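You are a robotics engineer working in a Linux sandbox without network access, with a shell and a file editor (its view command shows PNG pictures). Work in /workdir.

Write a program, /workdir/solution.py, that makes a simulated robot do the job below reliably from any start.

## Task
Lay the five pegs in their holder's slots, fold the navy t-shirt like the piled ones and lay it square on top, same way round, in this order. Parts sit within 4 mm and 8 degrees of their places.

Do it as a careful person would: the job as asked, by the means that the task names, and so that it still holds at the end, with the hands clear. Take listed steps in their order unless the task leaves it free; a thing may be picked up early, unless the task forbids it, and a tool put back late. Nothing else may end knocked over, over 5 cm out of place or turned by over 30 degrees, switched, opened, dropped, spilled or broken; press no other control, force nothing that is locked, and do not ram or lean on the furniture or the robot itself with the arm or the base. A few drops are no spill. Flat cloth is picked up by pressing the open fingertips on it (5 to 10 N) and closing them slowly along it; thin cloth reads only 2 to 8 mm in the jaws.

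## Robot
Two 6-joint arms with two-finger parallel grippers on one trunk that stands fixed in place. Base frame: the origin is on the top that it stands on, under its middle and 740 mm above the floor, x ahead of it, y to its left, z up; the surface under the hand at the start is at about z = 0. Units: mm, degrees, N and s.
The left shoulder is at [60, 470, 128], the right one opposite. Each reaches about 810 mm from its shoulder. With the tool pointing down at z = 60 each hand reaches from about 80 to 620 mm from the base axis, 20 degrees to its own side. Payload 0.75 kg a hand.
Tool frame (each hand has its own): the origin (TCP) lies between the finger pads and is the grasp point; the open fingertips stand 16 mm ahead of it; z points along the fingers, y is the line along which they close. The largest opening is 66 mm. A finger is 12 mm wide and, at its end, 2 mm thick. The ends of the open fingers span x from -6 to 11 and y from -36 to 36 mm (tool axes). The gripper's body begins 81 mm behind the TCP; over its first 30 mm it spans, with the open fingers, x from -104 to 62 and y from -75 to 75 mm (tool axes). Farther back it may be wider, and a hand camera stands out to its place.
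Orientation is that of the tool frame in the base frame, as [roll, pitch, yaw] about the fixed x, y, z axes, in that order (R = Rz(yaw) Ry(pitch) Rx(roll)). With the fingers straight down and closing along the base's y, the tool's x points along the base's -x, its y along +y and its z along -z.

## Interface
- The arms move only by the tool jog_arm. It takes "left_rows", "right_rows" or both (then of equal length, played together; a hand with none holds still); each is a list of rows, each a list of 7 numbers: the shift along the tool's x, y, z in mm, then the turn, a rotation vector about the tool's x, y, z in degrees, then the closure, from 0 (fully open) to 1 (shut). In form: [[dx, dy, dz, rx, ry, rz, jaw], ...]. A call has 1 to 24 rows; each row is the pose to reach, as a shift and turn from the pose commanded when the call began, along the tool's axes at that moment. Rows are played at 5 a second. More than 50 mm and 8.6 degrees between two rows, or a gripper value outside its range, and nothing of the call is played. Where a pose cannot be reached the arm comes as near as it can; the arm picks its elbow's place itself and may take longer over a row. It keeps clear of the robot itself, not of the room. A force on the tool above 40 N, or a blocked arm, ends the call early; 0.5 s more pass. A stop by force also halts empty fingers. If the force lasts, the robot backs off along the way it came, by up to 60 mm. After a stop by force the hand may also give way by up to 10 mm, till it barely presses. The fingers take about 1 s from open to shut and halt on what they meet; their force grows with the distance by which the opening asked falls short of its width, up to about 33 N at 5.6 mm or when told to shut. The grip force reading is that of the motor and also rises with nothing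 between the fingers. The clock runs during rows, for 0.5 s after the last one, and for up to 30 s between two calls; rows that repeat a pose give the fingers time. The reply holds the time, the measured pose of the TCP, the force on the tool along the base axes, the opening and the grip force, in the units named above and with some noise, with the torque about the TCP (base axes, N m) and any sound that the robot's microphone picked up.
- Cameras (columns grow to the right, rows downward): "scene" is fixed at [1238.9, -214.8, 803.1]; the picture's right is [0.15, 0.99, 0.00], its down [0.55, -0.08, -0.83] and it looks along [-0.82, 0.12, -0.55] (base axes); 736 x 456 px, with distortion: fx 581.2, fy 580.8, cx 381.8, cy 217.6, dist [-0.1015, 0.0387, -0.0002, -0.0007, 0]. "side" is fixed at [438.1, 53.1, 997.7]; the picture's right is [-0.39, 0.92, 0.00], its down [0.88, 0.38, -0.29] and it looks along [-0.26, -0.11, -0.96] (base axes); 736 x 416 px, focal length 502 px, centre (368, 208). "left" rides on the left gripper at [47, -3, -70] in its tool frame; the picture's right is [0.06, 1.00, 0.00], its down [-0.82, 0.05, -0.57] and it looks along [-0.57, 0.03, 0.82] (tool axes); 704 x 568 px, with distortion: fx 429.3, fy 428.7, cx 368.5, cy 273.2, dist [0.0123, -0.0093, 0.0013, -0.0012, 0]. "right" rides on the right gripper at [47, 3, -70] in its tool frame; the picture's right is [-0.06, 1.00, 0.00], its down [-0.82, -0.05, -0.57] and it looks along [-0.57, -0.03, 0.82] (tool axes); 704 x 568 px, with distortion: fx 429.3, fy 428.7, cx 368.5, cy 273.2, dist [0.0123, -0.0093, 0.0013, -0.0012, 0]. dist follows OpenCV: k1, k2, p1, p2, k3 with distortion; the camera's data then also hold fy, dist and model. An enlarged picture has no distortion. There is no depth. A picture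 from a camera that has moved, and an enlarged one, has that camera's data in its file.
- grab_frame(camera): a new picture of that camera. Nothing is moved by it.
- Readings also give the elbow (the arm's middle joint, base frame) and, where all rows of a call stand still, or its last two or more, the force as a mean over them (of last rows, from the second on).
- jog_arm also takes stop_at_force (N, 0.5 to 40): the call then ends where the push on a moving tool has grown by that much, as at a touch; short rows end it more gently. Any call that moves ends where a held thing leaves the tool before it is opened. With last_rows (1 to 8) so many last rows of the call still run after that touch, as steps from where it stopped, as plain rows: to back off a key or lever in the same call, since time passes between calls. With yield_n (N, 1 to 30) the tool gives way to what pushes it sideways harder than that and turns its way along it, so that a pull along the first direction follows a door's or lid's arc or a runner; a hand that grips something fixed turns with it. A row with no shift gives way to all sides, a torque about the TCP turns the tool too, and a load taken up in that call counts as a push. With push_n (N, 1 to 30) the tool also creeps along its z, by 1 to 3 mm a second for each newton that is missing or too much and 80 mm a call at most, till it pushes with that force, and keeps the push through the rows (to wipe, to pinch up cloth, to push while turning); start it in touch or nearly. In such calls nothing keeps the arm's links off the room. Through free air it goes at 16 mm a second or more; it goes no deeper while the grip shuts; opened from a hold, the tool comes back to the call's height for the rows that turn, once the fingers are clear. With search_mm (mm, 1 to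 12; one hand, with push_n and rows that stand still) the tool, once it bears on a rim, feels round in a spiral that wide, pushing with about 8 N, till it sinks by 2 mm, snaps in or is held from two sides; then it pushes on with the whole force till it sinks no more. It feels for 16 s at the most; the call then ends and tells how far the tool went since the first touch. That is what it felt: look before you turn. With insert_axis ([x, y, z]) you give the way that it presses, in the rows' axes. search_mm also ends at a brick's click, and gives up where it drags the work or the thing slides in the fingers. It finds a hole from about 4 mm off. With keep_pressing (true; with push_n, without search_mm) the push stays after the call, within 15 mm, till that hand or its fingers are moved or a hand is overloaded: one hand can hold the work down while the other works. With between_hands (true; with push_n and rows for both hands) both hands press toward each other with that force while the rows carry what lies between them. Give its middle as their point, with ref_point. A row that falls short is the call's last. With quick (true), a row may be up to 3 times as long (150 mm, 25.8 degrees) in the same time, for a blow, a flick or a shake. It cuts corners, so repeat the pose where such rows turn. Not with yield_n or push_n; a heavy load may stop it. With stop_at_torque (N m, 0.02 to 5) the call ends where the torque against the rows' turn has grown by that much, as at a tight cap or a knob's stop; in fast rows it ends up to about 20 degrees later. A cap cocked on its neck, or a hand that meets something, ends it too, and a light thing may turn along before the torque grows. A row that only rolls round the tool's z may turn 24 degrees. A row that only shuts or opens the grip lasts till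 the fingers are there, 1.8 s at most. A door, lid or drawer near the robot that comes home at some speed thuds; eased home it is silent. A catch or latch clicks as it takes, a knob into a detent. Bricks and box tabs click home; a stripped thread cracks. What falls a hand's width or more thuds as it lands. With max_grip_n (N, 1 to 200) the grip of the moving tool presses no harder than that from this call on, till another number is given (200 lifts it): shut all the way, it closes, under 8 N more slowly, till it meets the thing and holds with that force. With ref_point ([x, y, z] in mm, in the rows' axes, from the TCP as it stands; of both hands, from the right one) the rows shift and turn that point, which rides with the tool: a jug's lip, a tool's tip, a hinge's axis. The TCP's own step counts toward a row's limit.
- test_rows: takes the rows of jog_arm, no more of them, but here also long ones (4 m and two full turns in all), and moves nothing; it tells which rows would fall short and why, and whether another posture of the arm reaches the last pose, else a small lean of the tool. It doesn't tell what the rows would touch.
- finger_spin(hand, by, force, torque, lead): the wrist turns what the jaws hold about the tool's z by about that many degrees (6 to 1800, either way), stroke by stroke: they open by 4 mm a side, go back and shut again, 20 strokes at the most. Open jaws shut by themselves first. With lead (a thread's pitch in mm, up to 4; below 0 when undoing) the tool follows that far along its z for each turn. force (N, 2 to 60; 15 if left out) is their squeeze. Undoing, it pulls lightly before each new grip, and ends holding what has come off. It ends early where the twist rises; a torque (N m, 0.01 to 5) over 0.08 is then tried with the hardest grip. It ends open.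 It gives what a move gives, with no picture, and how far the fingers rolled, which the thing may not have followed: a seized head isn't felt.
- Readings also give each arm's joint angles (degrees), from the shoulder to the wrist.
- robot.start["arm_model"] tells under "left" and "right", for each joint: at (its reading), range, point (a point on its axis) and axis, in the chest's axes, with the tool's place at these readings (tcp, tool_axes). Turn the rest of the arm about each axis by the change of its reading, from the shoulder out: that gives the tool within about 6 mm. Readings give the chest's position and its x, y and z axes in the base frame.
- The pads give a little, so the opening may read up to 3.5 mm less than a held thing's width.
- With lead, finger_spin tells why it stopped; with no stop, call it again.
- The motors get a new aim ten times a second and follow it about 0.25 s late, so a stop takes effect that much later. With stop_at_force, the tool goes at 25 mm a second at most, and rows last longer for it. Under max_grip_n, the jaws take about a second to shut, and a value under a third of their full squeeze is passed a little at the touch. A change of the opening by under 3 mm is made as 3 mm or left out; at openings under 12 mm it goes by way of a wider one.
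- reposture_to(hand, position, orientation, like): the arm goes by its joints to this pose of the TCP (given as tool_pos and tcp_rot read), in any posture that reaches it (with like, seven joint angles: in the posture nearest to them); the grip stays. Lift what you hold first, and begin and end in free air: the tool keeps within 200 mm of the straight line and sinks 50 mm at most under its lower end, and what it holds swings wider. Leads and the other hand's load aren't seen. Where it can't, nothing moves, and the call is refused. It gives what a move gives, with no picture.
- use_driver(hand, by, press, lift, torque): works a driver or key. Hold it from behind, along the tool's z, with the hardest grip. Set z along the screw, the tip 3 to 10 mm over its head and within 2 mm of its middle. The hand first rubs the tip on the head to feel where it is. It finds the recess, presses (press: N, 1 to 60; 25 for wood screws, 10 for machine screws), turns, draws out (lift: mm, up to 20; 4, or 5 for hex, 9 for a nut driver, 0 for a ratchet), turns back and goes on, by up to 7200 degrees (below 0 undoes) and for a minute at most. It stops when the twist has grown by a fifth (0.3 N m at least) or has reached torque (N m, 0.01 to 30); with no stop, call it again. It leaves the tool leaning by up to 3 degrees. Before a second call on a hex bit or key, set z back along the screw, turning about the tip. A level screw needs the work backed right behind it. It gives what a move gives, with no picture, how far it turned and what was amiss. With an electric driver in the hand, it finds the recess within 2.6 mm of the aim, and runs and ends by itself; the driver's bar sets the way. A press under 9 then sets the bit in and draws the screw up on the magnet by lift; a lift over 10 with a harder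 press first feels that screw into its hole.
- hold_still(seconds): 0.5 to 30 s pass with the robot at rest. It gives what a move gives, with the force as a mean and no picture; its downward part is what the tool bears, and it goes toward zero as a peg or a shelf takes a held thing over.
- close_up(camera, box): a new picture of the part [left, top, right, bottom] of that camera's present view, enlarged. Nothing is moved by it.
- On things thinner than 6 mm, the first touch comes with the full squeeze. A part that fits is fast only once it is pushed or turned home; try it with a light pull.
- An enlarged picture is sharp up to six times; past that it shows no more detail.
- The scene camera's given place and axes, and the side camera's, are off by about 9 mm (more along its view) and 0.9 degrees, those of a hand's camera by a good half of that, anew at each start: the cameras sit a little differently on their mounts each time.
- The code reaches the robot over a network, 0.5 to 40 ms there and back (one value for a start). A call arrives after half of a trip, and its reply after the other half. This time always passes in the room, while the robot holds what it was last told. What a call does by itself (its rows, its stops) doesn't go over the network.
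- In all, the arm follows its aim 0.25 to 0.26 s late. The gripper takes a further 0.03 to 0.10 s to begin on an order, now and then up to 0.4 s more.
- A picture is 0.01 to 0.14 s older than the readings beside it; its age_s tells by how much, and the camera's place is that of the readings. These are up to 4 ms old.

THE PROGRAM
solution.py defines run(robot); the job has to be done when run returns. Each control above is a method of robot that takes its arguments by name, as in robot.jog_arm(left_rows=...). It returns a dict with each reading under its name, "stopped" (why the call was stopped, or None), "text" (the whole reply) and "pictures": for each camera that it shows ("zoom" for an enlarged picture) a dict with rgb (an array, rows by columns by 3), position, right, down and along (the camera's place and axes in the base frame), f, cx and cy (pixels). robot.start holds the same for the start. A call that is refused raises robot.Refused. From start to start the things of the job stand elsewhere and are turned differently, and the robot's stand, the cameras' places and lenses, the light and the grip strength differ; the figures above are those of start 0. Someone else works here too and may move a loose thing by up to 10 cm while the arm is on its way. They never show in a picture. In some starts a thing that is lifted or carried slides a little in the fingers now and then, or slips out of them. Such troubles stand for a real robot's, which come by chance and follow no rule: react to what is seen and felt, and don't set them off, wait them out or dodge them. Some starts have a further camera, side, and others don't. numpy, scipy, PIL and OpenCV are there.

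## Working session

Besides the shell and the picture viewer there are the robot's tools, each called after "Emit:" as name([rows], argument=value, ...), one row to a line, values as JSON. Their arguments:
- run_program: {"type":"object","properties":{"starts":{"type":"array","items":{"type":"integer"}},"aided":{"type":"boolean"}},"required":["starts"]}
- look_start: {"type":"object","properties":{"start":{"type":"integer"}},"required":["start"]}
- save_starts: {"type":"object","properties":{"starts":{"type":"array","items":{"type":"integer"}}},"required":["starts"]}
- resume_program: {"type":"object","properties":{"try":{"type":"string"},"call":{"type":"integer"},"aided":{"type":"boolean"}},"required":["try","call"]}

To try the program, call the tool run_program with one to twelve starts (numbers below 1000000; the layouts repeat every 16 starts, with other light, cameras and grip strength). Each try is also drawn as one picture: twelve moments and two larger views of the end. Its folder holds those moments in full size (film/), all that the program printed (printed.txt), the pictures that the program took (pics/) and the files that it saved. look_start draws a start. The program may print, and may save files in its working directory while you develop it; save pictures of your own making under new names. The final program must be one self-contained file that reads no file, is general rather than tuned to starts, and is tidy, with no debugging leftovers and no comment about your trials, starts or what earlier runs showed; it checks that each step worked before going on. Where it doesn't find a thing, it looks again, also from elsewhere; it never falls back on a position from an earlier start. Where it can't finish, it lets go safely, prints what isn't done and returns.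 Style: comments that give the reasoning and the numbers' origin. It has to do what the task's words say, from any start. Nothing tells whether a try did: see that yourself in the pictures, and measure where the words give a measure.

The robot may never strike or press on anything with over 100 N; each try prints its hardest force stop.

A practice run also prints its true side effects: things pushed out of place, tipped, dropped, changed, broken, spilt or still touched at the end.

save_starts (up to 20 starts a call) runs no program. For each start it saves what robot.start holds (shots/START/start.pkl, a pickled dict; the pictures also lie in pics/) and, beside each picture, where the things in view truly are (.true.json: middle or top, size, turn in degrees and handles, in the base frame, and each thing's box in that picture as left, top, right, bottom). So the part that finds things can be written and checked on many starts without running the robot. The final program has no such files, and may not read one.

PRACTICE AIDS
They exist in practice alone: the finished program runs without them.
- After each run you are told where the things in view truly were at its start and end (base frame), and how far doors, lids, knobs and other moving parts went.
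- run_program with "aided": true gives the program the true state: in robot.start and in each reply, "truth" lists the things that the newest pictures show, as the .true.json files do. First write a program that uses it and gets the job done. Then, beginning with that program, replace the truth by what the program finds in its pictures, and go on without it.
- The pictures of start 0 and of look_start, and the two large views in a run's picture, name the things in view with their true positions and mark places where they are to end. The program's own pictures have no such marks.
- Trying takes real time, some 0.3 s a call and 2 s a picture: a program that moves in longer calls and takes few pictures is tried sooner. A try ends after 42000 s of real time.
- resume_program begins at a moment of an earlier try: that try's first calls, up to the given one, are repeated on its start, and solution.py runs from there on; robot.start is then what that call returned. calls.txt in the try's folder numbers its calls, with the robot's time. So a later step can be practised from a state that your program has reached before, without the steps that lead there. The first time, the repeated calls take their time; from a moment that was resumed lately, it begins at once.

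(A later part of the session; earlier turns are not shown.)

```bash
cd /workdir && cat src/40_calibration.py
```

```text
# --------------------------------------------------------------- calibration

# The way from a hand's camera through between its fingertips, in the tool frame.
SIGHT_LINE = np.array([-0.45, 0, 0.89])
POLE_CLEARANCE = 150.0  # the trunk is a pole on the base axis; a hand is 104 mm to its side


def vantage(arm, target, distance, turn=0.0, lean=0.0):
    """A step that shows the target between the open fingers, this far beyond them.

    turn counts from the arm's bearing, and lean away from its shoulder.
    """
    bearing = arm.bearing(target)
    for extra in sorted(range(-30, 60, 3), key=abs):
        leaned = (lean + extra) * toward(bearing)
        sight = tool_pose((0, 0, 0), bearing + turn, leaned)[:3, :3] @ SIGHT_LINE
        tip = at_height(target, 0) - distance * sight
        if (tip[2] > 130 and tip[0] > 90 and norm(tip[:2]) > POLE_CLEARANCE + 30
                and norm(tip[:2] - arm.shoulder[:2]) > 190
                and arm.reaches(tool_pose(tip, bearing + turn, leaned))):
            return step(tip, bearing + turn, leaned, FULL_OPENING)
    return None


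def fingertip_corners(dark):
    """Pixels of the two corners of each fingertip, from the mask of the open fingers."""
    rows, columns = np.nonzero(dark)
    pixels, corners = np.column_stack([columns, rows]), []
    for inward, half in ((1, columns < dark.shape[1] / 2), (-1, columns >= dark.shape[1] / 2)):
        finger = pixels[half & (rows < dark.shape[0] / 2)]
        for way in ((0.8 * inward, -0.6), (inward, 0.12)):
            reach = finger @ way
            corners.append(finger[reach > reach.max() - 0.7].mean(0) + 0.7 * np.array(way))
    return np.array(corners)


class Eyes:
    """The three cameras that every start has, and the errors of their readings.

    The readings put a hand's camera up to 6 degrees wrong. Pegs and holder lie still on
    the table, so seeing them from several postures tells those errors, by least squares.
    """

    def __init__(self, robot, hands):
        self.robot = robot
        self.cameras = {arm.name: Camera(arm.name, arm) for arm in hands.both}
        self.cameras["scene"] = Camera("scene")
        for name, camera in self.cameras.items():
            camera.learn_wood(View(camera, robot.start["pictures"][name]))
        self.views = []
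        self.landmarks = []  # (kind, [x, y, yaw])
        self.sightings = []  # (view, landmark's number, its points, their pixels, noise in px)
        self.fingertips = {}  # camera: (view, points in the tool frame, their pixels)

    def look(self, name):
        picture = self.robot.grab_frame(camera=name)["pictures"][name]
        return View(self.cameras[name], picture)

    def study(self, view):
        """Add what a view shows to the evidence, and improve the errors by it."""
        view.camera.learn_wood(view)
        self.views.append(view)
        self._record(view)
        self._solve()

    def conclude(self):
        """Find the fingertips, then measure all views anew with the errors taken out."""
        for camera in self.cameras.values():
            views = [view for view in self.views if view.camera is camera]
            if camera.arm and len(views) > 2:
                self._find_fingers(camera, views)
        self._solve()
        self.sightings = []
        for view in self.views:
            self._record(view)
        self._solve()

    def holder(self):
        poses = [flat(place, place[2]) for kind, place in self.landmarks if kind == "holder"]
        return poses[-1] if poses else None

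    def pegs(self):
        return [place[:2] for kind, place in self.landmarks if kind == "peg"]

    def _find_fingers(self, camera, views):
        # The fingers are what stays dark, and in place, in every picture.
        dark = np.sort([view.brightness for view in views], axis=0)[-2] < 0.55
        _, labels = cv2.connectedComponents(dark.astype(np.uint8))
        middle = dark.shape[0] // 2
        dark &= np.isin(labels, labels[middle - 40:middle + 80, [0, -1]])
        camera.fingers = grown(dark, 4)
        points = [(TIP[0] + along, side * FULL_OPENING / 2, TIP[2])
                  for side in (-1, 1) for along in (4.9, -4.9)]
        try:
            pixels = fingertip_corners(dark)
        except ValueError:
            return
        if np.abs(views[0].project(carry(views[0].tool, points)) - pixels).max() < 80:
            self.fingertips[camera] = (views[0], np.array(points), pixels)

    def _record(self, view):
        seen = []
        for pose, share in find_pegs(view, least=0.72):
            seen.append(("peg", pose, np.array([(-25.0, 0, 8), (25, 0, 8)]), 1.0))
        found = find_holder(view, sizes=(8, 8, 15, 3, 3, 5))
        if found and len(found[1]) > 110:
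            pose, edges = found
            corners = edges[[np.argmax(edges @ (x, y, 0)) for x in (-1, 1) for y in (-1, 1)]]
            seen.append(("holder", pose, corners, 0.3))
        for (kind, pose, points, blur), number in zip(seen, self._identify(seen)):
            pixels = view.project(carry(pose, points))
            if number is None:
                number = len(self.landmarks)
                self.landmarks.append((kind, np.array([*pose[:2, 3], yaw_of(pose)])))
            elif abs(wrap(yaw_of(pose) - self.landmarks[number][1][2])) > 90:
                points = points * (-1, -1, 1)  # the holder looks the same from both sides
            noise = 0.3 + blur * view.pixels_per_mm(pose[:3, 3])
            self.sightings.append((view, number, points, pixels, noise))

    def _identify(self, seen):
        """Each thing's landmark, under the one shift of the view that pairs up most."""
        pairs = [(index, number, place[:2] - pose[:2, 3])
                 for index, (kind, pose, _, _) in enumerate(seen)
                 for number, (sort, place) in enumerate(self.landmarks)
                 if kind == sort and norm(place[:2] - pose[:2, 3]) < 80
                 and abs(wrap(place[2] - yaw_of(pose), 360 if kind == "peg" else 180)) < 14]
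        best, numbers = 0, {}
        for _, _, shift in pairs:
            agreed = {index: number for index, number, gap in pairs if norm(gap - shift) < 28}
            if len(agreed) - norm(shift) / 90 > best:
                best, numbers = len(agreed) - norm(shift) / 90, agreed
        return [numbers.get(index) for index in range(len(seen))]

    def _solve(self):
        cameras = list(self.cameras.values())
        sizes = np.concatenate([camera.error_sizes for camera in cameras])
        cuts = np.cumsum([len(camera.errors) for camera in cameras])

        def misfit(unknowns):
            scaled, places = unknowns[:cuts[-1]], unknowns[cuts[-1]:].reshape(-1, 3)
            errors = dict(zip(cameras, np.split(scaled * sizes, cuts[:-1])))
            poses = {view: view.pose_with(errors[view.camera]) for view in self.views}
            things = [flat(place, place[2]) for place in places]
            terms = [(view.project(carry(things[number], points), poses[view]) - pixels) / noise
                     for view, number, points, pixels, noise in self.sightings]
            for camera, (view, points, pixels) in self.fingertips.items():
                mount = nudged(camera.arm.mount, errors[camera][15:])
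                terms.append((view.project(points, mount) - pixels) / 1.5)
            terms = np.concatenate([np.zeros((0, 2))] + terms)
            # Far misses count for little: the thing may have been moved in between.
            misses = np.linalg.norm(terms, axis=1, keepdims=True) + 1e-9
            return np.r_[(terms * 3 * np.sqrt(np.log1p((misses / 3) ** 2)) / misses).ravel(), scaled]

        guess = np.concatenate([camera.errors / camera.error_sizes for camera in cameras]
                               + [place for _, place in self.landmarks])
        result = least_squares(misfit, guess, max_nfev=25, ftol=1e-3)
        log("solve", len(self.sightings), len(self.landmarks), round(result.cost, 1), result.nfev)  #dev
        errors = np.split(result.x[:cuts[-1]] * sizes, cuts[:-1])
        for camera, solved in zip(cameras, errors):
            camera.errors[:] = solved
        for (_, place), solved in zip(self.landmarks, result.x[cuts[-1]:].reshape(-1, 3)):
            place[:] = solved
        for view in self.views:
            view.place()


class Cell:
    """The robot with its hands and eyes."""

    # Views for the calibration, as distance, turn and lean: the wrist's errors only part
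    # from the camera's when it rolls, and the shoulder's from the elbow's when the reach varies.
    STUDY_VIEWS = ((330, 0, 0), (270, 80, 0), (200, 0, -25), (270, -80, 0), (220, -140, 20),
                   (380, 0, 25), (200, 30, 10))

    def __init__(self, robot):
        self.robot = robot
        self.hands = Hands(robot)
        self.eyes = Eyes(robot, self.hands)
        self.left, self.right = self.hands.both

    def rest_step(self, arm):
        """Ahead of the arm's own shoulder and high: clear of the other arm and of the view."""
        return step((270, arm.side * 500, 300), 0, (0, 0), FULL_OPENING)

    def rest(self, *arms):
        """Raise these hands and take them aside."""
        paths = {}
        for arm in arms:
            if norm(arm.aim["tip"] - self.rest_step(arm)["tip"]) > 1:
                paths[arm] = [self.rise_step(arm), self.rest_step(arm)]
        if paths:
            self.hands.move(paths, stride=46)

    def rise_step(self, arm, height=130):
        tip = arm.aim["tip"]
        return step(at_height(tip, max(tip[2], height)))

    def view_from(self, arm, pose_step):
        # The step is held for two rows more, since a picture is older than its readings.
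        self.hands.go(arm, self.rise_step(arm), pose_step, step(rows=2), stride=46)
        return self.eyes.look(arm.name)

    def look_at(self, place, distance):
        """A view of a place on the table by the hand on whose side it is."""
        arm = self.left if place[1] > 0 else self.right
        self.rest(self.hands.other(arm))
        return self.view_from(arm, vantage(arm, place, distance) or self.rest_step(arm))

    def let_go(self):
        """Lower what a hand still holds, open the fingers and rise."""
        for arm in self.hands.both:
            if arm.aim["opening"] < 5 and arm.width > 0.8:
                self.hands.go(arm, step(at_height(arm.aim["tip"], 25)), stop_at_force=15)
            if arm.aim["opening"] < 30:
                self.hands.go(arm, step(opening=30))
            self.hands.go(arm, self.rise_step(arm))

    def calibrate(self):
        for arm in self.hands.both:
            self.hands.anchor(arm)
        self.rest(*self.hands.both)
        self.eyes.study(self.eyes.look("scene"))
        for arm in self.hands.both:
            for number, (distance, turn, lean) in enumerate(self.STUDY_VIEWS):
                target = self._study_target(arm, number)
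                pose_step = vantage(arm, target, distance, turn * arm.side, lean)
                if pose_step:
                    self.eyes.study(self.view_from(arm, pose_step))
            self.rest(arm)
        self.eyes.conclude()
        log_calibration(self)  #dev

    def _study_target(self, arm, number):
        """The holder or the nearest pegs by turns; failing both, the table ahead."""
        holder, pegs = self.eyes.holder(), self.eyes.pegs()
        if holder is not None and number % 3 != 1 and norm(holder[:2, 3] - arm.shoulder[:2]) < 680:
            return holder[:2, 3]
        pegs.sort(key=lambda place: norm(place - arm.shoulder[:2]))
        return np.mean(pegs[:3], axis=0) if pegs else np.array([350, 150.0 * arm.side])
```

```bash
cd /workdir && cat src/50_pegs.py
```

```text
# ---------------------------------------------------------------------- pegs

class PegJob:
    """Lays the pegs in the slots with the right hand; the left hands on what only it reaches.

    A slot leaves a peg 1.6 mm on each side and 1.9 mm at each end, and no room for fingers.
    """

    GRIP_HEIGHT = 7.5  # the fingertips take only the peg's upper half
    GRIP_OFFSET = 6.0  # toward the camera, which then sees both ends of the peg
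    TILT = 12.0  # with the prongs 7 mm down in a slot the fingertips are still above its rim
    SIDE_LOOKS = ((200, -100), (480, -100), (480, -400), (250, -300), (250, 150), (480, 150),
                  (300, 380))

    def __init__(self, cell):
        self.cell, self.hands, self.eyes = cell, cell.hands, cell.eyes
        self.right = cell.right
        self.holder = self.eyes.holder()
        self.filled = [False] * len(SLOT_OFFSETS)
        self.loose = []
        self.scene = None
        self.tried = []  # where pegs have been reached for, so that others go first next time

    def run(self):
        """True once a look shows a peg down in each slot."""
        setbacks = 0
        for _ in range(25):
            try:
                self.survey()
                if all(self.filled):
                    return True
                self.move_one()
                setbacks = 0
            except Setback as setback:
                print("Pegs:", setback)
                self.cell.let_go()
                setbacks += 1
                if setbacks > 4:
                    break
        return False

    # ---- looking

    def slot(self, number, turn=0):
        return nudged(self.holder, (0, SLOT_OFFSETS[number], SLOT_FLOOR, 0, 0, turn))

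    def over_holder(self, place, margin=0.0):
        local = carry(inverse(self.holder), at_height(place, 0))[:2]
        return bool(np.all(np.abs(local) < HOLDER_SIZE / 2 + margin))

    def survey(self):
        """Find the holder, the slots that are filled and the pegs that are still loose."""
        places = itertools.cycle(self.SIDE_LOOKS)
        for attempt in range(10):
            views = None if self.holder is None else self.inspect_slots()
            if views:
                break
            if attempt % 3 == 0:
                self.cell.rest(*self.hands.both)
                found = find_holder(self.eyes.look("scene"), sizes=(8, 8, 8, 1.5, 1.5, 5))
            else:
                found = find_holder(self.cell.look_at(next(places), 260))
            self.holder = found and flat(found[0][:2, 3], yaw_of(found[0]))
        else:
            raise Setback("the holder is not to be seen")
        if all(self.filled):
            return
        self.loose = []
        self.scene = self.eyes.look("scene")
        for view in views + [self.scene]:
            self.note_pegs(view)
        for place in self.SIDE_LOOKS:
            if self.loose:
                return
            self.note_pegs(self.cell.look_at(place, 260), least=0.3)
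        if not self.loose:
            raise Setback("no loose peg is to be seen")

    def inspect_slots(self):
        """View the holder from two sides, or from all four if a peg seems to sit high.

        Each view is placed by the holder itself. Returns none if that has gone.
        """
        self.cell.rest(self.cell.left)
        views = []
        yaws = sorted((yaw_of(self.holder) + turn for turn in range(0, 360, 90)),
                      key=lambda yaw: abs(wrap(yaw - self.right.aim["yaw"])))
        for yaw in yaws:
            centre = self.holder[:2, 3]
            pose_step = vantage(self.right, centre, 170, wrap(yaw - self.right.bearing(centre)))
            if not pose_step:
                continue
            view = self.cell.view_from(self.right, pose_step)
            seen = self.sight_holder(view)
            if seen is None:
                continue
            if not views or norm(seen[:2, 3] - centre) > 6:
                views, self.holder = [], flat(seen[:2, 3], yaw_of(seen))
            view.pose = self.holder @ inverse(seen) @ view.pose
            views.append(view)
            if len(views) > 1:
                heights = [self.height_in_slot(views, number) for number in range(len(self.filled))]
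                # An end on the rim is 7.4 mm up; seated, a peg rocks by 1.6 mm on its spring.
                self.filled = [height is not None and height < 4.2 for height in heights]
                log("filled", self.filled, self.holder[:3, 3], round(yaw_of(self.holder), 1), truth_slots())  #dev
                if self.filled.count(False) == heights.count(None):
                    break
        return views if len(views) > 1 else None

    def sight_holder(self, view):
        """The holder's pose in a view, turned so that its slots keep their numbers."""
        sizes = (4, 4, 3, 0.5, 0.5, 2)
        found = fit_holder(view, self.holder, sizes) or find_holder(view, self.holder)
        if not found:
            return None
        return nudged(found[0], (0, 0, 0, 0, 0, 180 * (found[0][:2, 0] @ self.holder[:2, 0] < 0)))

    def height_in_slot(self, views, number):
        """How far the higher end of the slot's peg is off the floor; None without a peg."""
        slot = self.slot(number)
        patches = [PegPatch(view, carry(slot, (0, 0, PEG_TOP)), 60, lowest=10) for view in views]
        patches = [patch for patch in patches if patch.judge(slot)[0] > 0.25]
        if len(patches) < 2:
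            return None
        pose = max((fit_peg(patches, self.slot(number, turn), (4, 4, 4, 0, 6, 6))
                    for turn in (0, 180)),
                   key=lambda pose: sum(sum(patch.judge(pose)) for patch in patches))
        ends = carry(inverse(slot) @ pose, [(-38, 0, 0), (38, 0, 0)])
        seen = np.mean([patch.judge(pose)[0] for patch in patches])
        log("  slot", number, round(seen, 2), ends[0], ends[1])  #dev
        inside = np.all(np.abs(ends[:, :2]) < [(42.5, 4), (42.5, 9)])
        return np.abs(ends[:, 2]).max() if seen > 0.55 and inside else np.inf

    def pegs_in(self, view, least):
        """The pegs in a view, but for those that are seated."""
        taken = [self.slot(number)[:2, 3] for number in np.flatnonzero(self.filled)]
        for pose, _ in find_pegs(view, least):
            if self.over_holder(pose[:2, 3], 15):
                # It lies between the holder's floor and its rim, not on the table.
                height = (SLOT_FLOOR + RIM) / 2
                place = view.locate(view.project(carry(pose, (0, 0, 10))), height + 10)[0]
                if self.over_holder(place):
                    if view is self.scene:
                        continue  # too slanting a view to tell a seated peg from another
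                    pose = flat(place, yaw_of(pose), height)
            if all(norm(pose[:2, 3] - place) > 14 for place in taken):
                yield pose

    def note_pegs(self, view, least=0.5):
        for pose in self.pegs_in(view, least):
            if all(norm(pose[:2, 3] - other[:2, 3]) > 14 for other in self.loose):
                self.loose.append(pose)

    def peg_in_hand(self, view, expected):
        """The peg's pose in the tool frame, or None if the picture does not make it plain."""
        if not 12 < view.camera.arm.width < 24:
            raise Setback("the fingers hold no peg")
        pose = view.tool @ expected
        patch = PegPatch(view, carry(pose, (0, 0, 10)), pale=True)
        for _ in range(3):
            pose = fit_peg([patch], pose, (8, 1, 3, 0.5, 5, 2))
        seen, clear = patch.judge(pose)
        change = inverse(view.tool @ expected) @ pose  #dev
        log("  in hand", round(seen, 2), round(clear, 2), change[:3, 3], turn_of(change))  #dev
        return inverse(view.tool) @ pose if seen > 0.72 and clear > 0.88 else None

    # ---- choosing

    def best_grip(self, arm, peg):
        """The cheapest way to take the peg across its waist, as (cost, yaw, pitch, roll).

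        A lean along the peg does no harm; one across it rolls the peg in the fingers.
        """
        place = peg[:2, 3]
        grips = sorted((abs(pitch + 1) + 3 * abs(roll) + abs(wrap(yaw - arm.bearing(place))) / 40,
                        yaw, pitch, roll)
                       for yaw in (yaw_of(peg), yaw_of(peg) + 180)
                       for pitch in range(-35, 36, 5) for roll in range(-15, 16, 5))
        for cost, yaw, pitch, roll in grips:
            lean = pitch * toward(yaw) + roll * toward(yaw + 90)
            grip_place = place - self.GRIP_OFFSET * toward(yaw)
            if all(arm.reaches(tool_pose(at_height(grip_place, z), yaw, lean)) for z in (3, 40)):
                return cost, yaw, pitch, roll
        return None

    def move_one(self):
        def trouble(peg):
            tries = sum(norm(peg[:2, 3] - place) < 20 for place in self.tried)
            return tries - self.over_holder(peg[:2, 3]), norm(peg[:2, 3] - self.holder[:2, 3])
        peg = min(self.loose, key=trouble)
        self.tried.append(peg[:2, 3])
        grips = {arm: self.best_grip(arm, peg) for arm in self.hands.both}
        costs = {arm: grip[0] + (22 if arm is self.cell.left else 0)
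                 for arm, grip in grips.items() if grip}
        if not costs:
            raise Setback("a peg is out of reach")
        arm = min(costs, key=costs.get)
        log("peg", peg[:3, 3], round(yaw_of(peg)), arm.name, grips[arm])  #dev
        self.cell.rest(self.hands.other(arm))
        expected = self.pick(arm, peg)
        held = self.peg_in_hand(self.eyes.look(arm.name), expected)
        # A peg that is badly held, or by the left hand, is laid down and taken anew.
        if held is None or arm is not self.right or not self.seat(held):
            self.lay_aside(arm, expected if held is None else held, peg)

    def slot_path(self, held, number, turn):
        """The tool's poses to look at the slot, hover over it, dip into it and slide home.

        The prongs go in first, 6 mm clear of the slot's end, and then slide up to that end;
        from there the nose cannot miss.
        """
        def tool(gap, height):
            prongs = frame((gap - SLOT_SIZE[0] / 2, 0, RIM - SLOT_FLOOR + height),
                           (0, -self.TILT, 0))
            return (self.slot(number, turn) @ prongs @ frame((PEG_LENGTH / 2, 0, -PEG_BOTTOM))
                    @ inverse(held))
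        hover = tool(6, 5)
        look = hover.copy()
        look[:3, 3] += (carry(self.slot(number), (0, 0, RIM - SLOT_FLOOR))
                        - carry(hover, TIP + 60 * SIGHT_LINE))
        return look, hover, tool(6, -5.5), tool(0, -5.5)

    def choose_slot(self, held):
        """An empty slot and the way round that the hand reaches with least roll of the wrist."""
        choices = []
        for number, turn in itertools.product(range(len(self.filled)), (0, 180)):
            tools = self.slot_path(held, number, turn)
            roll = abs(self.right.joints_for(tools[-1])[5])
            if not self.filled[number] and roll < 155 and all(map(self.right.reaches, tools)):
                choices.append((roll // 30, number, turn))
        return min(choices)[1:] if choices else None

    def near_cloth(self, places, radius):
        ring = radius * np.array([(0, 0)] + [toward(angle) for angle in range(0, 360, 30)])
        grid = at_height(np.asarray(places)[:, None, :2] + ring, 10)
        return self.scene.sample(self.scene.navy, grid).max(1) > 0.5

    # ---- handling

    def pick(self, arm, peg):
        """Take the peg; returns the pose that it should now have in the tool frame."""
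        self.hands.go(arm, self.cell.rise_step(arm))
        for _ in range(3):
            grip = self.best_grip(arm, peg)
            if not grip:
                raise Setback("a peg is out of reach")
            _, yaw, pitch, roll = grip
            lean = pitch * toward(yaw) + roll * toward(yaw + 90)
            # The hand stands off along its line of sight, which keeps the peg in view.
            sight = tool_pose((0, 0, 0), yaw, lean)[:3, :3] @ SIGHT_LINE
            back = peg[:3, 3] - 70 * sight
            high = at_height(back, 130 if norm(back[:2] - arm.tip[:2]) > 60 else back[2])
            self.hands.go(arm, step(high, yaw, lean, FULL_OPENING), step(back), step(rows=1))
            seen = self.sight_peg(arm, peg)
            stayed = (norm(seen[:2, 3] - peg[:2, 3]) < 20
                      and abs(wrap(yaw_of(seen) - yaw_of(peg), 180)) < 15)
            peg = seen
            if stayed:
                break
        yaw += wrap(yaw_of(peg) - yaw, 180)
        lean = pitch * toward(yaw) + roll * toward(yaw + 90)
        height = RIM + 2.5 if self.over_holder(peg[:2, 3], 12) else self.GRIP_HEIGHT
        grip_point = at_height(peg[:2, 3] - self.GRIP_OFFSET * toward(yaw), height)
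        # 32 mm leaves 7 mm on each side, and keeps off what lies next to the peg.
        self.hands.go(arm, step(grip_point + (0, 0, 18), yaw, lean, 32), stride=25)
        self.hands.settle(arm, 2.0)
        self.hands.go(arm, step(grip_point, rows=2))
        self.hands.settle(arm, 2.2, tries=2)
        self.hands.go(arm, step(opening=0))
        expected = inverse(tool_pose(arm.tip, yaw, pitch * toward(yaw))) @ peg
        expected[1, 3] = 0
        self.hands.go(arm, step(grip_point + (0, 0, 40)), stride=20)
        return expected

    def sight_peg(self, arm, peg):
        pegs = list(self.pegs_in(self.eyes.look(arm.name), least=0.3))
        if not pegs:
            raise Setback("a peg is no longer where it was")
        seen = min(pegs, key=lambda pose: norm(pose[:2, 3] - peg[:2, 3]))
        log("  sighted", seen[:3, 3], round(yaw_of(seen), 1), truth_near(seen))  #dev
        return seen

    def travel(self, arm, tool):
        """Carry the peg low, so that it cannot fall far; 115 mm clears the heaped shirt."""
        end = step_to(tool)
        line = np.linspace(arm.aim["tip"][:2], end["tip"][:2], 30)
        line = line[np.linalg.norm(line - line[0], axis=1) > 40]
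        height = 115 if len(line) and self.near_cloth(line, 30).any() else 58
        over = dict(end, tip=at_height(end["tip"], max(height, end["tip"][2])))
        self.hands.go(arm, step(at_height(arm.aim["tip"], height)), over, end, step(rows=1),
                      stride=30)

    def lay_aside(self, arm, held, peg):
        """Lay the peg on a clear spot from which the right hand takes it upright."""
        spots = np.array(list(itertools.product(range(170, 460, 30), range(-340, 61, 30))), float)
        spots = spots[~self.near_cloth(spots, 35) & ~self.near_cloth(spots, 70)]
        others = [other[:2, 3] for other in self.loose if other is not peg]
        spots = [spot for spot in spots if not self.over_holder(spot, 55)
                 and 220 < norm(spot - self.right.shoulder[:2]) < 560]
        spots.sort(key=lambda spot: norm(spot - peg[:2, 3])
                   + sum(20 * max(0, 85 - norm(spot - other)) for other in others))
        yaw = yaw_of(arm.pose @ held)
        for spot, turn in itertools.product(spots, sorted(range(-180, 180, 30), key=abs)):
            above, down = (flat(spot, yaw + turn, z) @ inverse(held) for z in (20, 2))
            if arm.reaches(above) and arm.reaches(down):
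                break
        else:
            raise Setback("there is no clear spot for a peg")
        log("  aside", spot)  #dev
        self.travel(arm, above)
        if arm.width < 12:
            raise Setback("a peg slipped out of the fingers")
        self.hands.settle(arm, 3)
        self.hands.go(arm, step_to(down), step(rows=2), stride=10)
        self.hands.go(arm, step(opening=34))
        self.hands.go(arm, self.cell.rise_step(arm, 60))

    def seat(self, held):
        """Put the held peg in a slot. False if it is still in the fingers."""
        arm = self.right
        for _ in range(4):
            choice = self.choose_slot(held)
            if not choice:
                return False
            # One camera sees both peg and holder, so its own errors drop out.
            self.travel(arm, self.slot_path(held, *choice)[0])
            view = self.eyes.look(arm.name)
            seen = self.peg_in_hand(view, held)
            held = held if seen is None else seen
            holder = self.sight_holder(view)
            if holder is None:
                log("  holder not seen")  #dev
                return False
            moved = norm(holder[:2, 3] - self.holder[:2, 3]) > 12
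            log("  holder", (inverse(self.holder) @ holder)[:3, 3], turn_of(inverse(self.holder) @ holder))  #dev
            self.holder = flat(holder[:2, 3], yaw_of(holder), holder[2, 3])
            if not moved and self.dip(*self.slot_path(held, *choice)[1:]):
                return True
        return False

    def dip(self, hover, inside, home):
        """Lower the prongs into the slot and let go. False if they land on its rim."""
        arm = self.right
        for _ in range(2):
            self.hands.go(arm, step_to(hover), stride=12)
            self.hands.settle(arm, 0.7, tries=5, axes=hover[:3, 1])
            self.hands.go(arm, step_to(inside), stride=4)
            log("  dip", arm.miss() @ hover[:3, :3], arm.miss()[2].round(1))  #dev
            if arm.miss()[2] > 3.3:
                continue
            self.hands.go(arm, step_to(home), stride=4)
            held_width = arm.width
            self.hands.go(arm, step(opening=held_width + 9))
            # Fingers that cannot open are wedged in the slot, and would lift the holder.
            if arm.width > held_width + 5:
                self.hands.go(arm, self.cell.rise_step(arm, 55), stride=15)
                return True
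            log("  wedged")  #dev
            self.hands.go(arm, step(opening=0))
            break
        self.hands.go(arm, step_to(hover), stride=12)
        return False
```

View /workdir/v/m.png

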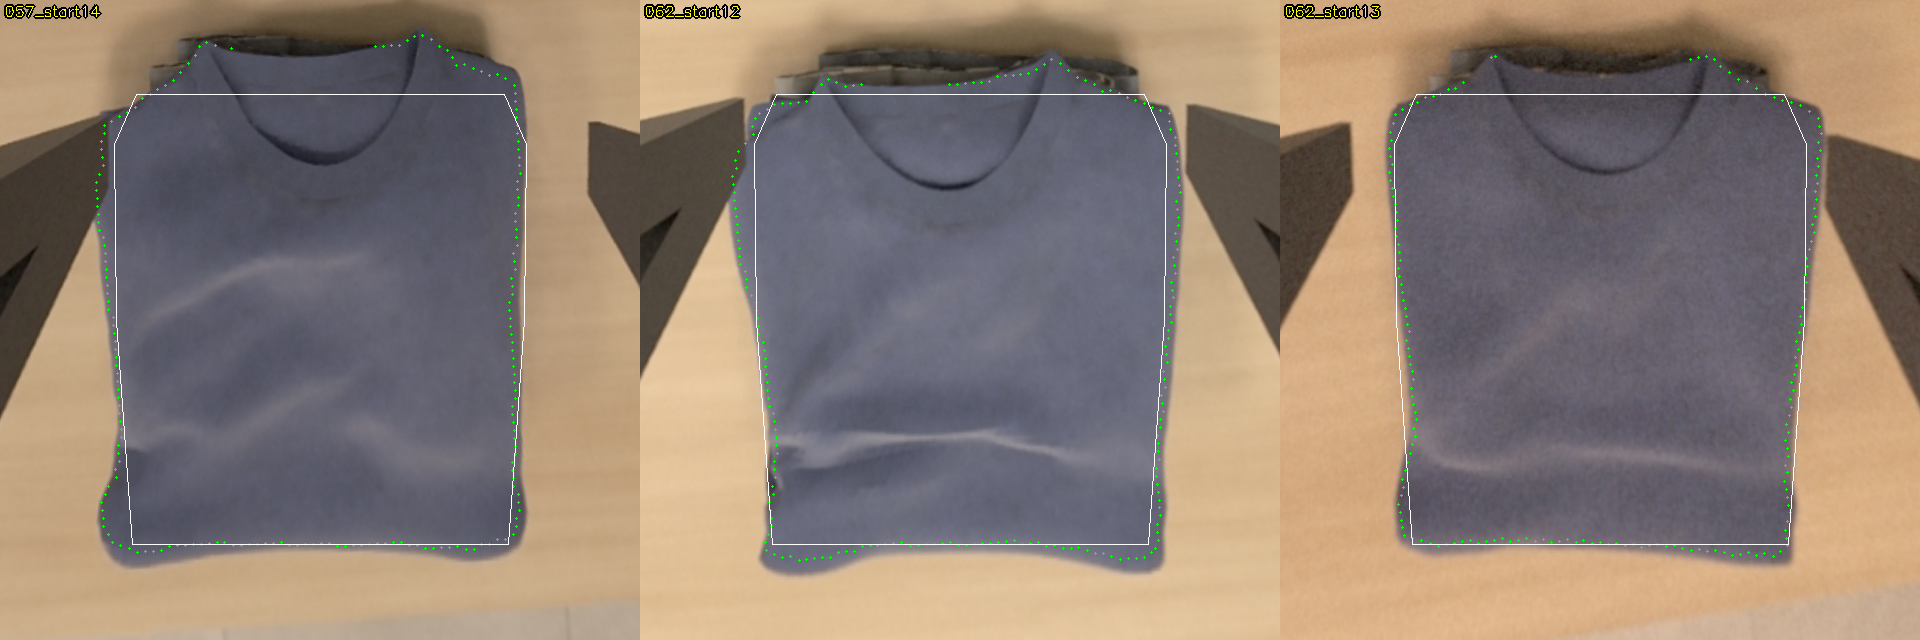

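Emit:
run_program(starts=[16,17,18,19], aided=true)

```text
start 16: the program ran to its end; ended at 854 s after 480 calls; force stops 0; side effects: none; picture: runs/064_start16/film.png
truly, at the start (base frame, mm): peg holder middle [325.0, -342.0, 8.0], turned -177.0 degrees; line peg middle [430.0, 59.0, 8.0], turned 112.0 degrees; line peg middle [368.0, -62.0, 8.0], turned 111.0 degrees; line peg middle [438.0, -167.0, 8.0], turned -122.0 degrees; line peg middle [212.0, 54.0, 8.0], turned -133.0 degrees; line peg middle [240.0, -16.0, 8.0], turned 10.0 degrees; navy t-shirt middle [371.0, 252.0, 26.0], its own corners (two of the hem, then the upper outer ends) [[427.0, 272.0, 6.0], [398.0, 227.0, 2.0], [363.0, 286.0, 1.0], [363.0, 106.0, 7.0]], the middle of its top edge [329.0, 216.0, 2.0], 20% lying open
truly, at the end (base frame, mm): peg holder middle [320.0, -334.0, 8.0], turned -178.0 degrees; line peg middle [318.0, -266.0, 14.0], turned 5.0 degrees; line peg middle [323.0, -367.0, 14.0], turned 4.0 degrees; line peg middle [323.0, -401.0, 14.0], turned -178.0 degrees; line peg middle [318.0, -303.0, 14.0], turned -176.0 degrees; line peg middle [321.0, -336.0, 14.0], turned 2.0 degrees; navy t-shirt middle [210.0, 57.0, 9.0], its own corners (two of the hem, then the upper outer ends) [[383.0, -128.0, 2.0], [138.0, -222.0, 2.0], [260.0, 82.0, 1.0], [311.0, 259.0, 3.0]], the middle of its top edge [154.0, 268.0, 22.0], 55% lying open; piled t-shirt middle [412.0, 508.0, 31.0], turned 94.0 degrees; piled t-shirt middle [399.0, 513.0, 10.0], turned 91.0 degrees
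Shirt: the shirt hangs rolled up
Shirt: the shirt is not folded square
Shirt: the right hand cannot reach the shirt
Shirt: the shirt hangs rolled up
Not done: folding and stacking the shirt

start 17: the program ran to its end; ended at 430 s after 251 calls; force stops 0; side effects: none; picture: runs/064_start17/film.png
truly, at the start (base frame, mm): peg holder middle [268.0, -224.0, 8.0], turned 96.0 degrees; line peg middle [431.0, 0.0, 8.0], turned -111.0 degrees; line peg middle [474.0, 152.0, 8.0], turned 52.0 degrees; line peg middle [394.0, -98.0, 8.0], turned 116.0 degrees; line peg middle [315.0, -74.0, 8.0], turned 49.0 degrees; line peg middle [301.0, 66.0, 8.0], turned -68.0 degrees; navy t-shirt middle [316.0, 247.0, 26.0], its own corners (two of the hem, then the upper outer ends) [[371.0, 268.0, 6.0], [344.0, 222.0, 2.0], [307.0, 281.0, 1.0], [312.0, 101.0, 7.0]], the middle of its top edge [274.0, 210.0, 2.0], 20% lying open
truly, at the end (base frame, mm): peg holder middle [270.0, -225.0, 8.0], turned 99.0 degrees; line peg middle [337.0, -213.0, 14.0], turned -81.0 degrees; line peg middle [272.0, -226.0, 19.0], turned 98.0 degrees; line peg middle [203.0, -237.0, 14.0], turned 98.0 degrees; line peg middle [236.0, -232.0, 14.0], turned 99.0 degrees; line peg middle [303.0, -218.0, 14.0], turned -81.0 degrees; navy t-shirt middle [316.0, 247.0, 26.0], its own corners (two of the hem, then the upper outer ends) [[371.0, 268.0, 6.0], [344.0, 222.0, 2.0], [307.0, 281.0, 1.0], [312.0, 101.0, 7.0]], the middle of its top edge [274.0, 210.0, 2.0], 20% lying open; piled t-shirt middle [389.0, 606.0, 31.0], turned 87.0 degrees; piled t-shirt middle [380.0, 617.0, 10.0], turned 84.0 degrees
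Pegs: a peg is no longer where it was
Pegs: a peg is no longer where it was
Pegs: a peg is no longer where it was
Pegs: a peg is no longer where it was
Pegs: a peg is no longer where it was
Not done: laying the pegs in their slots; folding and stacking the shirt

start 18: the program ran to its end; ended at 893 s after 485 calls; force stops 0; side effects: none; picture: runs/064_start18/film.png
truly, at the start (base frame, mm): peg holder middle [372.0, -128.0, 8.0], turned -8.0 degrees; line peg middle [491.0, -22.0, 8.0], turned -139.0 degrees; line peg middle [487.0, 121.0, 8.0], turned 126.0 degrees; line peg middle [197.0, -183.0, 8.0], turned 112.0 degrees; line peg middle [384.0, 21.0, 8.0], turned -39.0 degrees; line peg middle [238.0, 124.0, 8.0], turned 122.0 degrees; navy t-shirt middle [327.0, 300.0, 26.0], its own corners (two of the hem, then the upper outer ends) [[382.0, 323.0, 6.0], [356.0, 276.0, 2.0], [317.0, 333.0, 1.0], [331.0, 154.0, 7.0]], the middle of its top edge [288.0, 261.0, 2.0], 20% lying open; piled t-shirt middle [303.0, 590.0, 31.0], turned 106.0 degrees; piled t-shirt middle [290.0, 588.0, 10.0], turned 103.0 degrees
truly, at the end (base frame, mm): peg holder middle [362.0, -120.0, 8.0], turned -10.0 degrees; line peg middle [369.0, -87.0, 14.0], turned 170.0 degrees; line peg middle [357.0, -153.0, 14.0], turned -10.0 degrees; line peg middle [362.0, -121.0, 14.0], turned -10.0 degrees; line peg middle [373.0, -54.0, 14.0], turned -10.0 degrees; line peg middle [352.0, -186.0, 14.0], turned -9.0 degrees; navy t-shirt middle [303.0, 593.0, 57.0], its own corners (two of the hem, then the upper outer ends) [[216.0, 466.0, 35.0], [203.0, 638.0, 49.0], [268.0, 566.0, 46.0], [247.0, 587.0, 48.0]], the middle of its top edge [186.0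, 598.0, 43.0], 28% lying open; piled t-shirt middle [307.0, 587.0, 31.0], turned 99.0 degrees; piled t-shirt middle [293.0, 581.0, 10.0], turned 98.0 degrees
All done.

start 19: the program ran to its end; ended at 1050 s after 575 calls; force stops 0; side effects: none; picture: runs/064_start19/film.png
truly, at the start (base frame, mm): peg holder middle [198.0, -179.0, 8.0], turned -139.0 degrees; line peg middle [472.0, 63.0, 8.0], turned -109.0 degrees; line peg middle [285.0, -34.0, 8.0], turned 39.0 degrees; line peg middle [451.0, -218.0, 8.0], turned -175.0 degrees; line peg middle [340.0, 57.0, 8.0], turned -174.0 degrees; line peg middle [382.0, -121.0, 8.0], turned -122.0 degrees; navy t-shirt middle [361.0, 252.0, 26.0], its own corners (two of the hem, then the upper outer ends) [[416.0, 276.0, 6.0], [390.0, 228.0, 2.0], [351.0, 285.0, 1.0], [365.0, 106.0, 7.0]], the middle of its top edge [322.0, 213.0, 2.0], 21% lying open; piled t-shirt middle [309.0, 539.0, 31.0], turned 83.0 degrees; piled t-shirt middle [301.0, 554.0, 10.0], turned 80.0 degrees
truly, at the end (base frame, mm): peg holder middle [186.0, -183.0, 8.0], turned -134.0 degrees; line peg middle [139.0, -137.0, 14.0], turned -133.0 degrees; line peg middle [237.0, -231.0, 14.0], turned 45.0 degrees; line peg middle [187.0, -182.0, 14.0], turned -134.0 degrees; line peg middle [163.0, -160.0, 14.0], turned 46.0 degrees; line peg middle [212.0, -206.0, 14.0], turned -134.0 degrees; navy t-shirt middle [347.0, -88.0, 27.0], its own corners (two of the hem, then the upper outer ends) [[308.0, -154.0, 24.0], [286.0, -35.0, 18.0], [286.0, 41.0, 1.0], [370.0, -100.0, 29.0]], the middle of its top edge [309.0, -113.0, 26.0], 22% lying open; piled t-shirt middle [311.0, 559.0, 31.0], turned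 83.0 degrees; piled t-shirt middle [322.0, 529.0, 10.0], turned 90.0 degrees
Pegs: a peg is no longer where it was
Shirt: the shirt does not lie square on the pile
Shirt: the left hand cannot reach [  86. -367.  170.]
Shirt: the left hand cannot reach [  71. -363.  170.]
Shirt: the left hand cannot reach [  92. -371.  170.]
Not done: folding and stacking the shirt
```

```bash
cd /workdir && cat tools/lg.sh; for s in 16 17 18 19; do echo "=== $s"; grep -E "==== DONE|PRINT|HANG|CHECK|STACK|loose end|LAID|DRAWN|FACE" runs/064_start$s/log.txt | cut -c1-230; done
```

```text
#!/bin/bash
# lg.sh RUN [from-pattern]: the log without moves (but with stops)
sed -n "/${2:-SAVED state}/,\$p" /workdir/runs/$1/log.txt | grep -v "^friction\|^    pic\|^SAVED" | awk '!/^    t=/ || /!!/' | sed 's/array//g; s/dict_values//g; s/  */ /g' | cut -c1-${CUT:-220}
=== 16
==== DONE room t 305.5 w 341
HANG 218 [157.4  38. ] TRUE [[264, 44, 166], [269, 221, 368], [234, 199, 187], [259, -267, 429]] [254, -73, 228] 0.16 top 438.0
  loose end 364.3333333333333 46.0 TRUE [[358, 54, 2], [203, 236, 10], [314, 191, 1], [177, -276, 61]] [300, -75, 2] 0.39 top 70.0
PRINT Shirt: the shirt hangs rolled up
==== DONE bad t 370.8 w 1293
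==== DONE room t 377.9 w 1299
HANG 161 [ 103.4 -100.4] TRUE [[258, -236, 407], [286, -28, 193], [260, 268, 432], [247, -101, 88]] [249, 153, 213] 0.17 top 445.0
  loose end 446.625 -102.625 TRUE [[181, -247, 39], [374, -26, 11], [177, 282, 63], [457, -103, 5]] [340, 156, 5] 0.52 top 75.0
HANG 257 [  45.5 -145. ] TRUE [[268, -138, 68], [219, 197, 91], [260, 268, 432], [263, -243, 410]] [271, 23, 326] 0.15 top 441.0
HANG 309 [  43.4 -146.3] TRUE [[270, -138, 68], [238, 199, 90], [260, 268, 432], [263, -243, 410]] [272, 23, 326] 0.14 top 441.0
HANG 179 [ 69.5 116.9] TRUE [[230, 37, 164], [247, 244, 407], [260, 133, 72], [263, -243, 411]] [254, -129, 179] 0.18 top 432.0
  loose end 474.6666666666667 135.33333333333334 TRUE [[331, 44, 2], [169, 257, 35], [486, 134, 9], [184, -254, 41]] [396, -133, 2] 0.6 top 62.0
HANG 345 [  57.6 -136.5] TRUE [[244, -150, 63], [240, 184, 67], [263, 248, 406], [263, -245, 410]] [312, -1, 299] 0.21 top 436.0
LAID TRUE [[96, -142, 15], [104, 167, 2], [380, 261, 1], [378, -250, 6]] [461, 2, 2] 0.74 top 27.0
DRAWN TRUE [[146, -163, 12], [151, 156, 2], [509, 257, 5], [522, -243, 1]] [590, 5, -33] 0.93 top 21.0
CHECK [562.9  -8.8] -0.7 [ 2.3  8.  10.1 14.4] TRUE [[81, -168, 8], [96, 157, 2], [463, 255, 8], [460, -267, 2]] [558, -8, 2] 0.99 top 19.0
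FACE left [543.8 158.1 244.8] 0.0066099167
FACE right [ 546.1 -171.   245.6] 0.009178638
==== DONE spread t 544.2 w 3957
CHECK [553.6  -0.8] 1.1 [2.1 3.7 5.1 7.9] TRUE [[101, -40, 25], [122, 15, 21], [448, -30, 31], [459, 32, 18]] [551, -7, 2] 0.51 top 37.0
==== DONE sides t 617.5 w 4817
CHECK [530.   -1.9] 3.6 [10.5 17.7 24.2 45.6] TRUE [[514, -68, 41], [270, -102, 2], [440, -31, 22], [447, 32, 18]] [542, -8, 2] 0.31 top 48.0
PRINT Shirt: the shirt is not folded square
==== DONE bad t 650.9 w 5181
==== DONE room t 658.0 w 5187
PRINT Shirt: the right hand cannot reach the shirt
==== DONE bad t 737.4 w 6950
==== DONE room t 744.4 w 6956
HANG 152 [ 133.8 -123.7] TRUE [[260, -121, 133], [246, -248, 405], [228, 78, 235], [285, 253, 256]] [257, 248, 424] 0.14 top 442.0
  loose end 386.2857142857143 -123.14285714285714 TRUE [[385, -130, 2], [165, -258, 37], [257, 73, 1], [310, 258, 4]] [174, 262, 56] 0.48 top 74.0
PRINT Shirt: the shirt hangs rolled up
==== DONE bad t 819.3 w 7828
PRINT Not done: folding and stacking the shirt
=== 17
PRINT Pegs: a peg is no longer where it was
PRINT Pegs: a peg is no longer where it was
PRINT Pegs: a peg is no longer where it was
PRINT Pegs: a peg is no longer where it was
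PRINT Pegs: a peg is no longer where it was
PRINT Not done: laying the pegs in their slots; folding and stacking the shirt
=== 18
==== DONE room t 359.7 w 421
HANG 287 [175.3  79. ] TRUE [[258, 76, 171], [249, 237, 405], [239, 186, 179], [256, -257, 423]] [242, -90, 213] 0.18 top 444.0
HANG 331 [45.6 42.1] TRUE [[233, -142, 39], [254, 182, 62], [246, 230, 401], [256, -253, 423]] [243, -18, 301] 0.15 top 432.0
HANG 200 [81.9 58.3] TRUE [[219, 47, 155], [250, 228, 411], [249, 110, 74], [256, -255, 422]] [298, -104, 238] 0.19 top 432.0
  loose end 480.44444444444446 111.77777777777777 TRUE [[336, 47, 1], [162, 245, 41], [483, 111, 1], [172, -268, 51]] [335, -121, 9] 0.57 top 63.0
HANG 329 [  37.5 -127. ] TRUE [[255, -136, 40], [237, 190, 73], [265, 242, 409], [256, -255, 423]] [278, -23, 323] 0.16 top 436.0
HANG 251 [ 119.5 -115.5] TRUE [[253, -228, 416], [225, -36, 188], [266, 247, 410], [238, -158, 112]] [260, 109, 192] 0.14 top 440.0
HANG 254 [ 111.2 -124.6] TRUE [[253, -228, 416], [227, -37, 188], [266, 248, 410], [258, -160, 112]] [266, 109, 192] 0.14 top 440.0
  loose end 436.1818181818182 -150.54545454545453 TRUE [[171, -244, 46], [325, -34, 2], [184, 261, 38], [440, -159, 4]] [354, 109, 2] 0.53 top 70.0
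HANG 337 [ 65.9 -33.9] TRUE [[241, -162, 64], [245, 162, 75], [266, 248, 408], [258, -252, 408]] [298, -1, 298] 0.18 top 436.0
LAID TRUE [[86, -169, 2], [105, 157, 9], [386, 250, 1], [385, -252, 1]] [448, -4, 2] 0.71 top 39.0
DRAWN TRUE [[173, -208, 3], [156, 123, 9], [509, 242, 1], [556, -254, 3]] [585, 6, -52] 0.89 top 21.0
CHECK [570.3  21.3] 2.8 [ 3.1  8.5 11.5 16.2] TRUE [[93, -179, 2], [80, 162, 6], [456, 272, 1], [477, -246, 5]] [562, 20, 2] 0.98 top 19.0
FACE left [546.9 192.1 244.4] 0.007159233
FACE right [ 546.8 -144.9  241. ] 0.009199619
==== DONE spread t 570.0 w 4103
CHECK [563.8  32.1] 4.3 [ 3.3  5.3  6.3 11.6] TRUE [[118, -21, 19], [122, 7, 14], [470, -16, 32], [460, 35, 18]] [557, 33, 2] 0.5 top 38.0
==== DONE sides t 642.8 w 5044
CHECK [565.5  29.9] 3.1 [ 3.6  6.5  7.8 13.4] TRUE [[564, 6, 2], [540, 83, 6], [461, -21, 20], [449, 38, 17]] [549, 33, 2] 0.27 top 44.0
==== DONE half t 662.0 w 5385
CHECK [565.8  29.5] 3.0 [ 3.1  6.3  7.6 13.9] TRUE [[564, 6, 2], [540, 83, 6], [461, -21, 20], [449, 38, 17]] [549, 33, 2] 0.27 top 44.0
==== DONE fetch t 748.7 w 5510
==== DONE stack t 770.2 w 6126
STACK [-2.4 -3.9  7.9  5.3] [10.3  9.2] 7.123762742651039 TRUE [[224, 212, 35], [278, 377, 49], [310, 286, 46], [299, 314, 48]] [248, 347, 43] 0.28 top 82.0 TRUE (355,293,-13) (347,304,-14) BOX {'corners': [[92.0, -100.0], [117.0,
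PRINT All done.
=== 19
PRINT Pegs: a peg is no longer where it was
==== DONE room t 313.9 w 367
HANG 278 [179.7  72. ] TRUE [[250, 65, 172], [251, 230, 412], [246, 186, 187], [261, -261, 414]] [237, -89, 212] 0.19 top 441.0
HANG 329 [ 49.6 114.2] TRUE [[242, -138, 50], [255, 182, 75], [256, 230, 414], [260, -256, 418]] [241, -18, 302] 0.16 top 431.0
HANG 241 [91.1 28.3] TRUE [[224, 51, 161], [250, 233, 405], [246, 121, 86], [260, -256, 414]] [302, -115, 217] 0.18 top 429.0
HANG 240 [83.2 30.4] TRUE [[221, 51, 161], [250, 233, 405], [256, 121, 86], [260, -255, 414]] [308, -115, 219] 0.19 top 429.0
  loose end 468.57142857142856 117.57142857142857 TRUE [[338, 53, 2], [171, 249, 36], [478, 117, 9], [180, -264, 44]] [377, -145, 2] 0.6 top 61.0
HANG 331 [  47.3 -127. ] TRUE [[251, -137, 48], [248, 191, 70], [260, 247, 410], [260, -258, 415]] [288, -15, 319] 0.16 top 437.0
HANG 227 [  93.3 -118. ] TRUE [[259, -256, 420], [236, -36, 185], [260, 248, 413], [257, -139, 92]] [265, 126, 188] 0.15 top 439.0
  loose end 462.8 -126.4 TRUE [[175, -268, 51], [333, -38, 2], [180, 264, 42], [473, -132, 4]] [373, 133, 2] 0.58 top 68.0
HANG 337 [ 75.3 -61.9] TRUE [[244, -172, 74], [244, 158, 76], [261, 250, 412], [262, -252, 411]] [276, -3, 301] 0.14 top 438.0
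LAID TRUE [[99, -171, 12], [100, 161, 12], [381, 256, 7], [378, -256, 2]] [400, 1, 2] 0.64 top 44.0
DRAWN TRUE [[324, -238, 12], [234, 80, 12], [516, 238, 9], [532, -245, 1]] [584, 9, -18] 0.65 top 36.0
CHECK [570.6  13.9] 4.7 [ 4.5 12.4 15.1 23.4] TRUE [[131, -202, 12], [89, 138, 12], [453, 262, 9], [456, -252, 2]] [560, 7, 2] 0.93 top 25.0
FACE left [549.5 183.8 244.5] 0.003504753
FACE right [ 545.1 -155.8  226.4] 0.008460999
==== DONE spread t 515.2 w 3763
CHECK [567.4  28.8] 7.4 [ 6.  10.7 13.6 19.8] TRUE [[133, -47, 10], [132, 9, 13], [485, -28, 31], [418, 8, 13]] [560, 21, 2] 0.51 top 35.0
==== DONE sides t 585.7 w 4551
CHECK [566.3  28.3] 6.2 [ 3.5  7.5 10.2 16.5] TRUE [[584, -49, -2], [546, 92, 5], [476, -28, 26], [409, 10, 16]] [552, 24, 2] 0.27 top 46.0
==== DONE half t 605.0 w 4917
CHECK [565.5  28.3] 6.1 [ 3.5  7.6 10.5 18.1] TRUE [[584, -49, -2], [546, 92, 5], [476, -28, 26], [409, 10, 16]] [552, 24, 2] 0.27 top 46.0
==== DONE fetch t 704.1 w 5024
==== DONE stack t 725.2 w 5521
STACK [ -2.4 -29.9  15.6   6.6] [18.  36.6] 15.716648346666602 TRUE [[254, 110, 17], [196, 326, 49], [268, 217, 46], [304, 271, 50]] [181, 238, 43] 0.3 top 82.0 TRUE (298,250,10) (294,258,8) BOX {'corners': [[-75.0, -132.0], [111.
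PRINT Shirt: the shirt does not lie square on the pile
==== DONE bad t 747.1 w 5544
==== DONE room t 754.1 w 5550
PRINT Shirt: the left hand cannot reach [  86. -367.  170.]
==== DONE bad t 847.9 w 7238
==== DONE room t 854.9 w 7244
PRINT Shirt: the left hand cannot reach [  71. -363.  170.]
==== DONE bad t 905.8 w 8017
==== DONE room t 912.8 w 8023
PRINT Shirt: the left hand cannot reach [  92. -371.  170.]
==== DONE bad t 963.6 w 8622
PRINT Not done: folding and stacking the shirt
```

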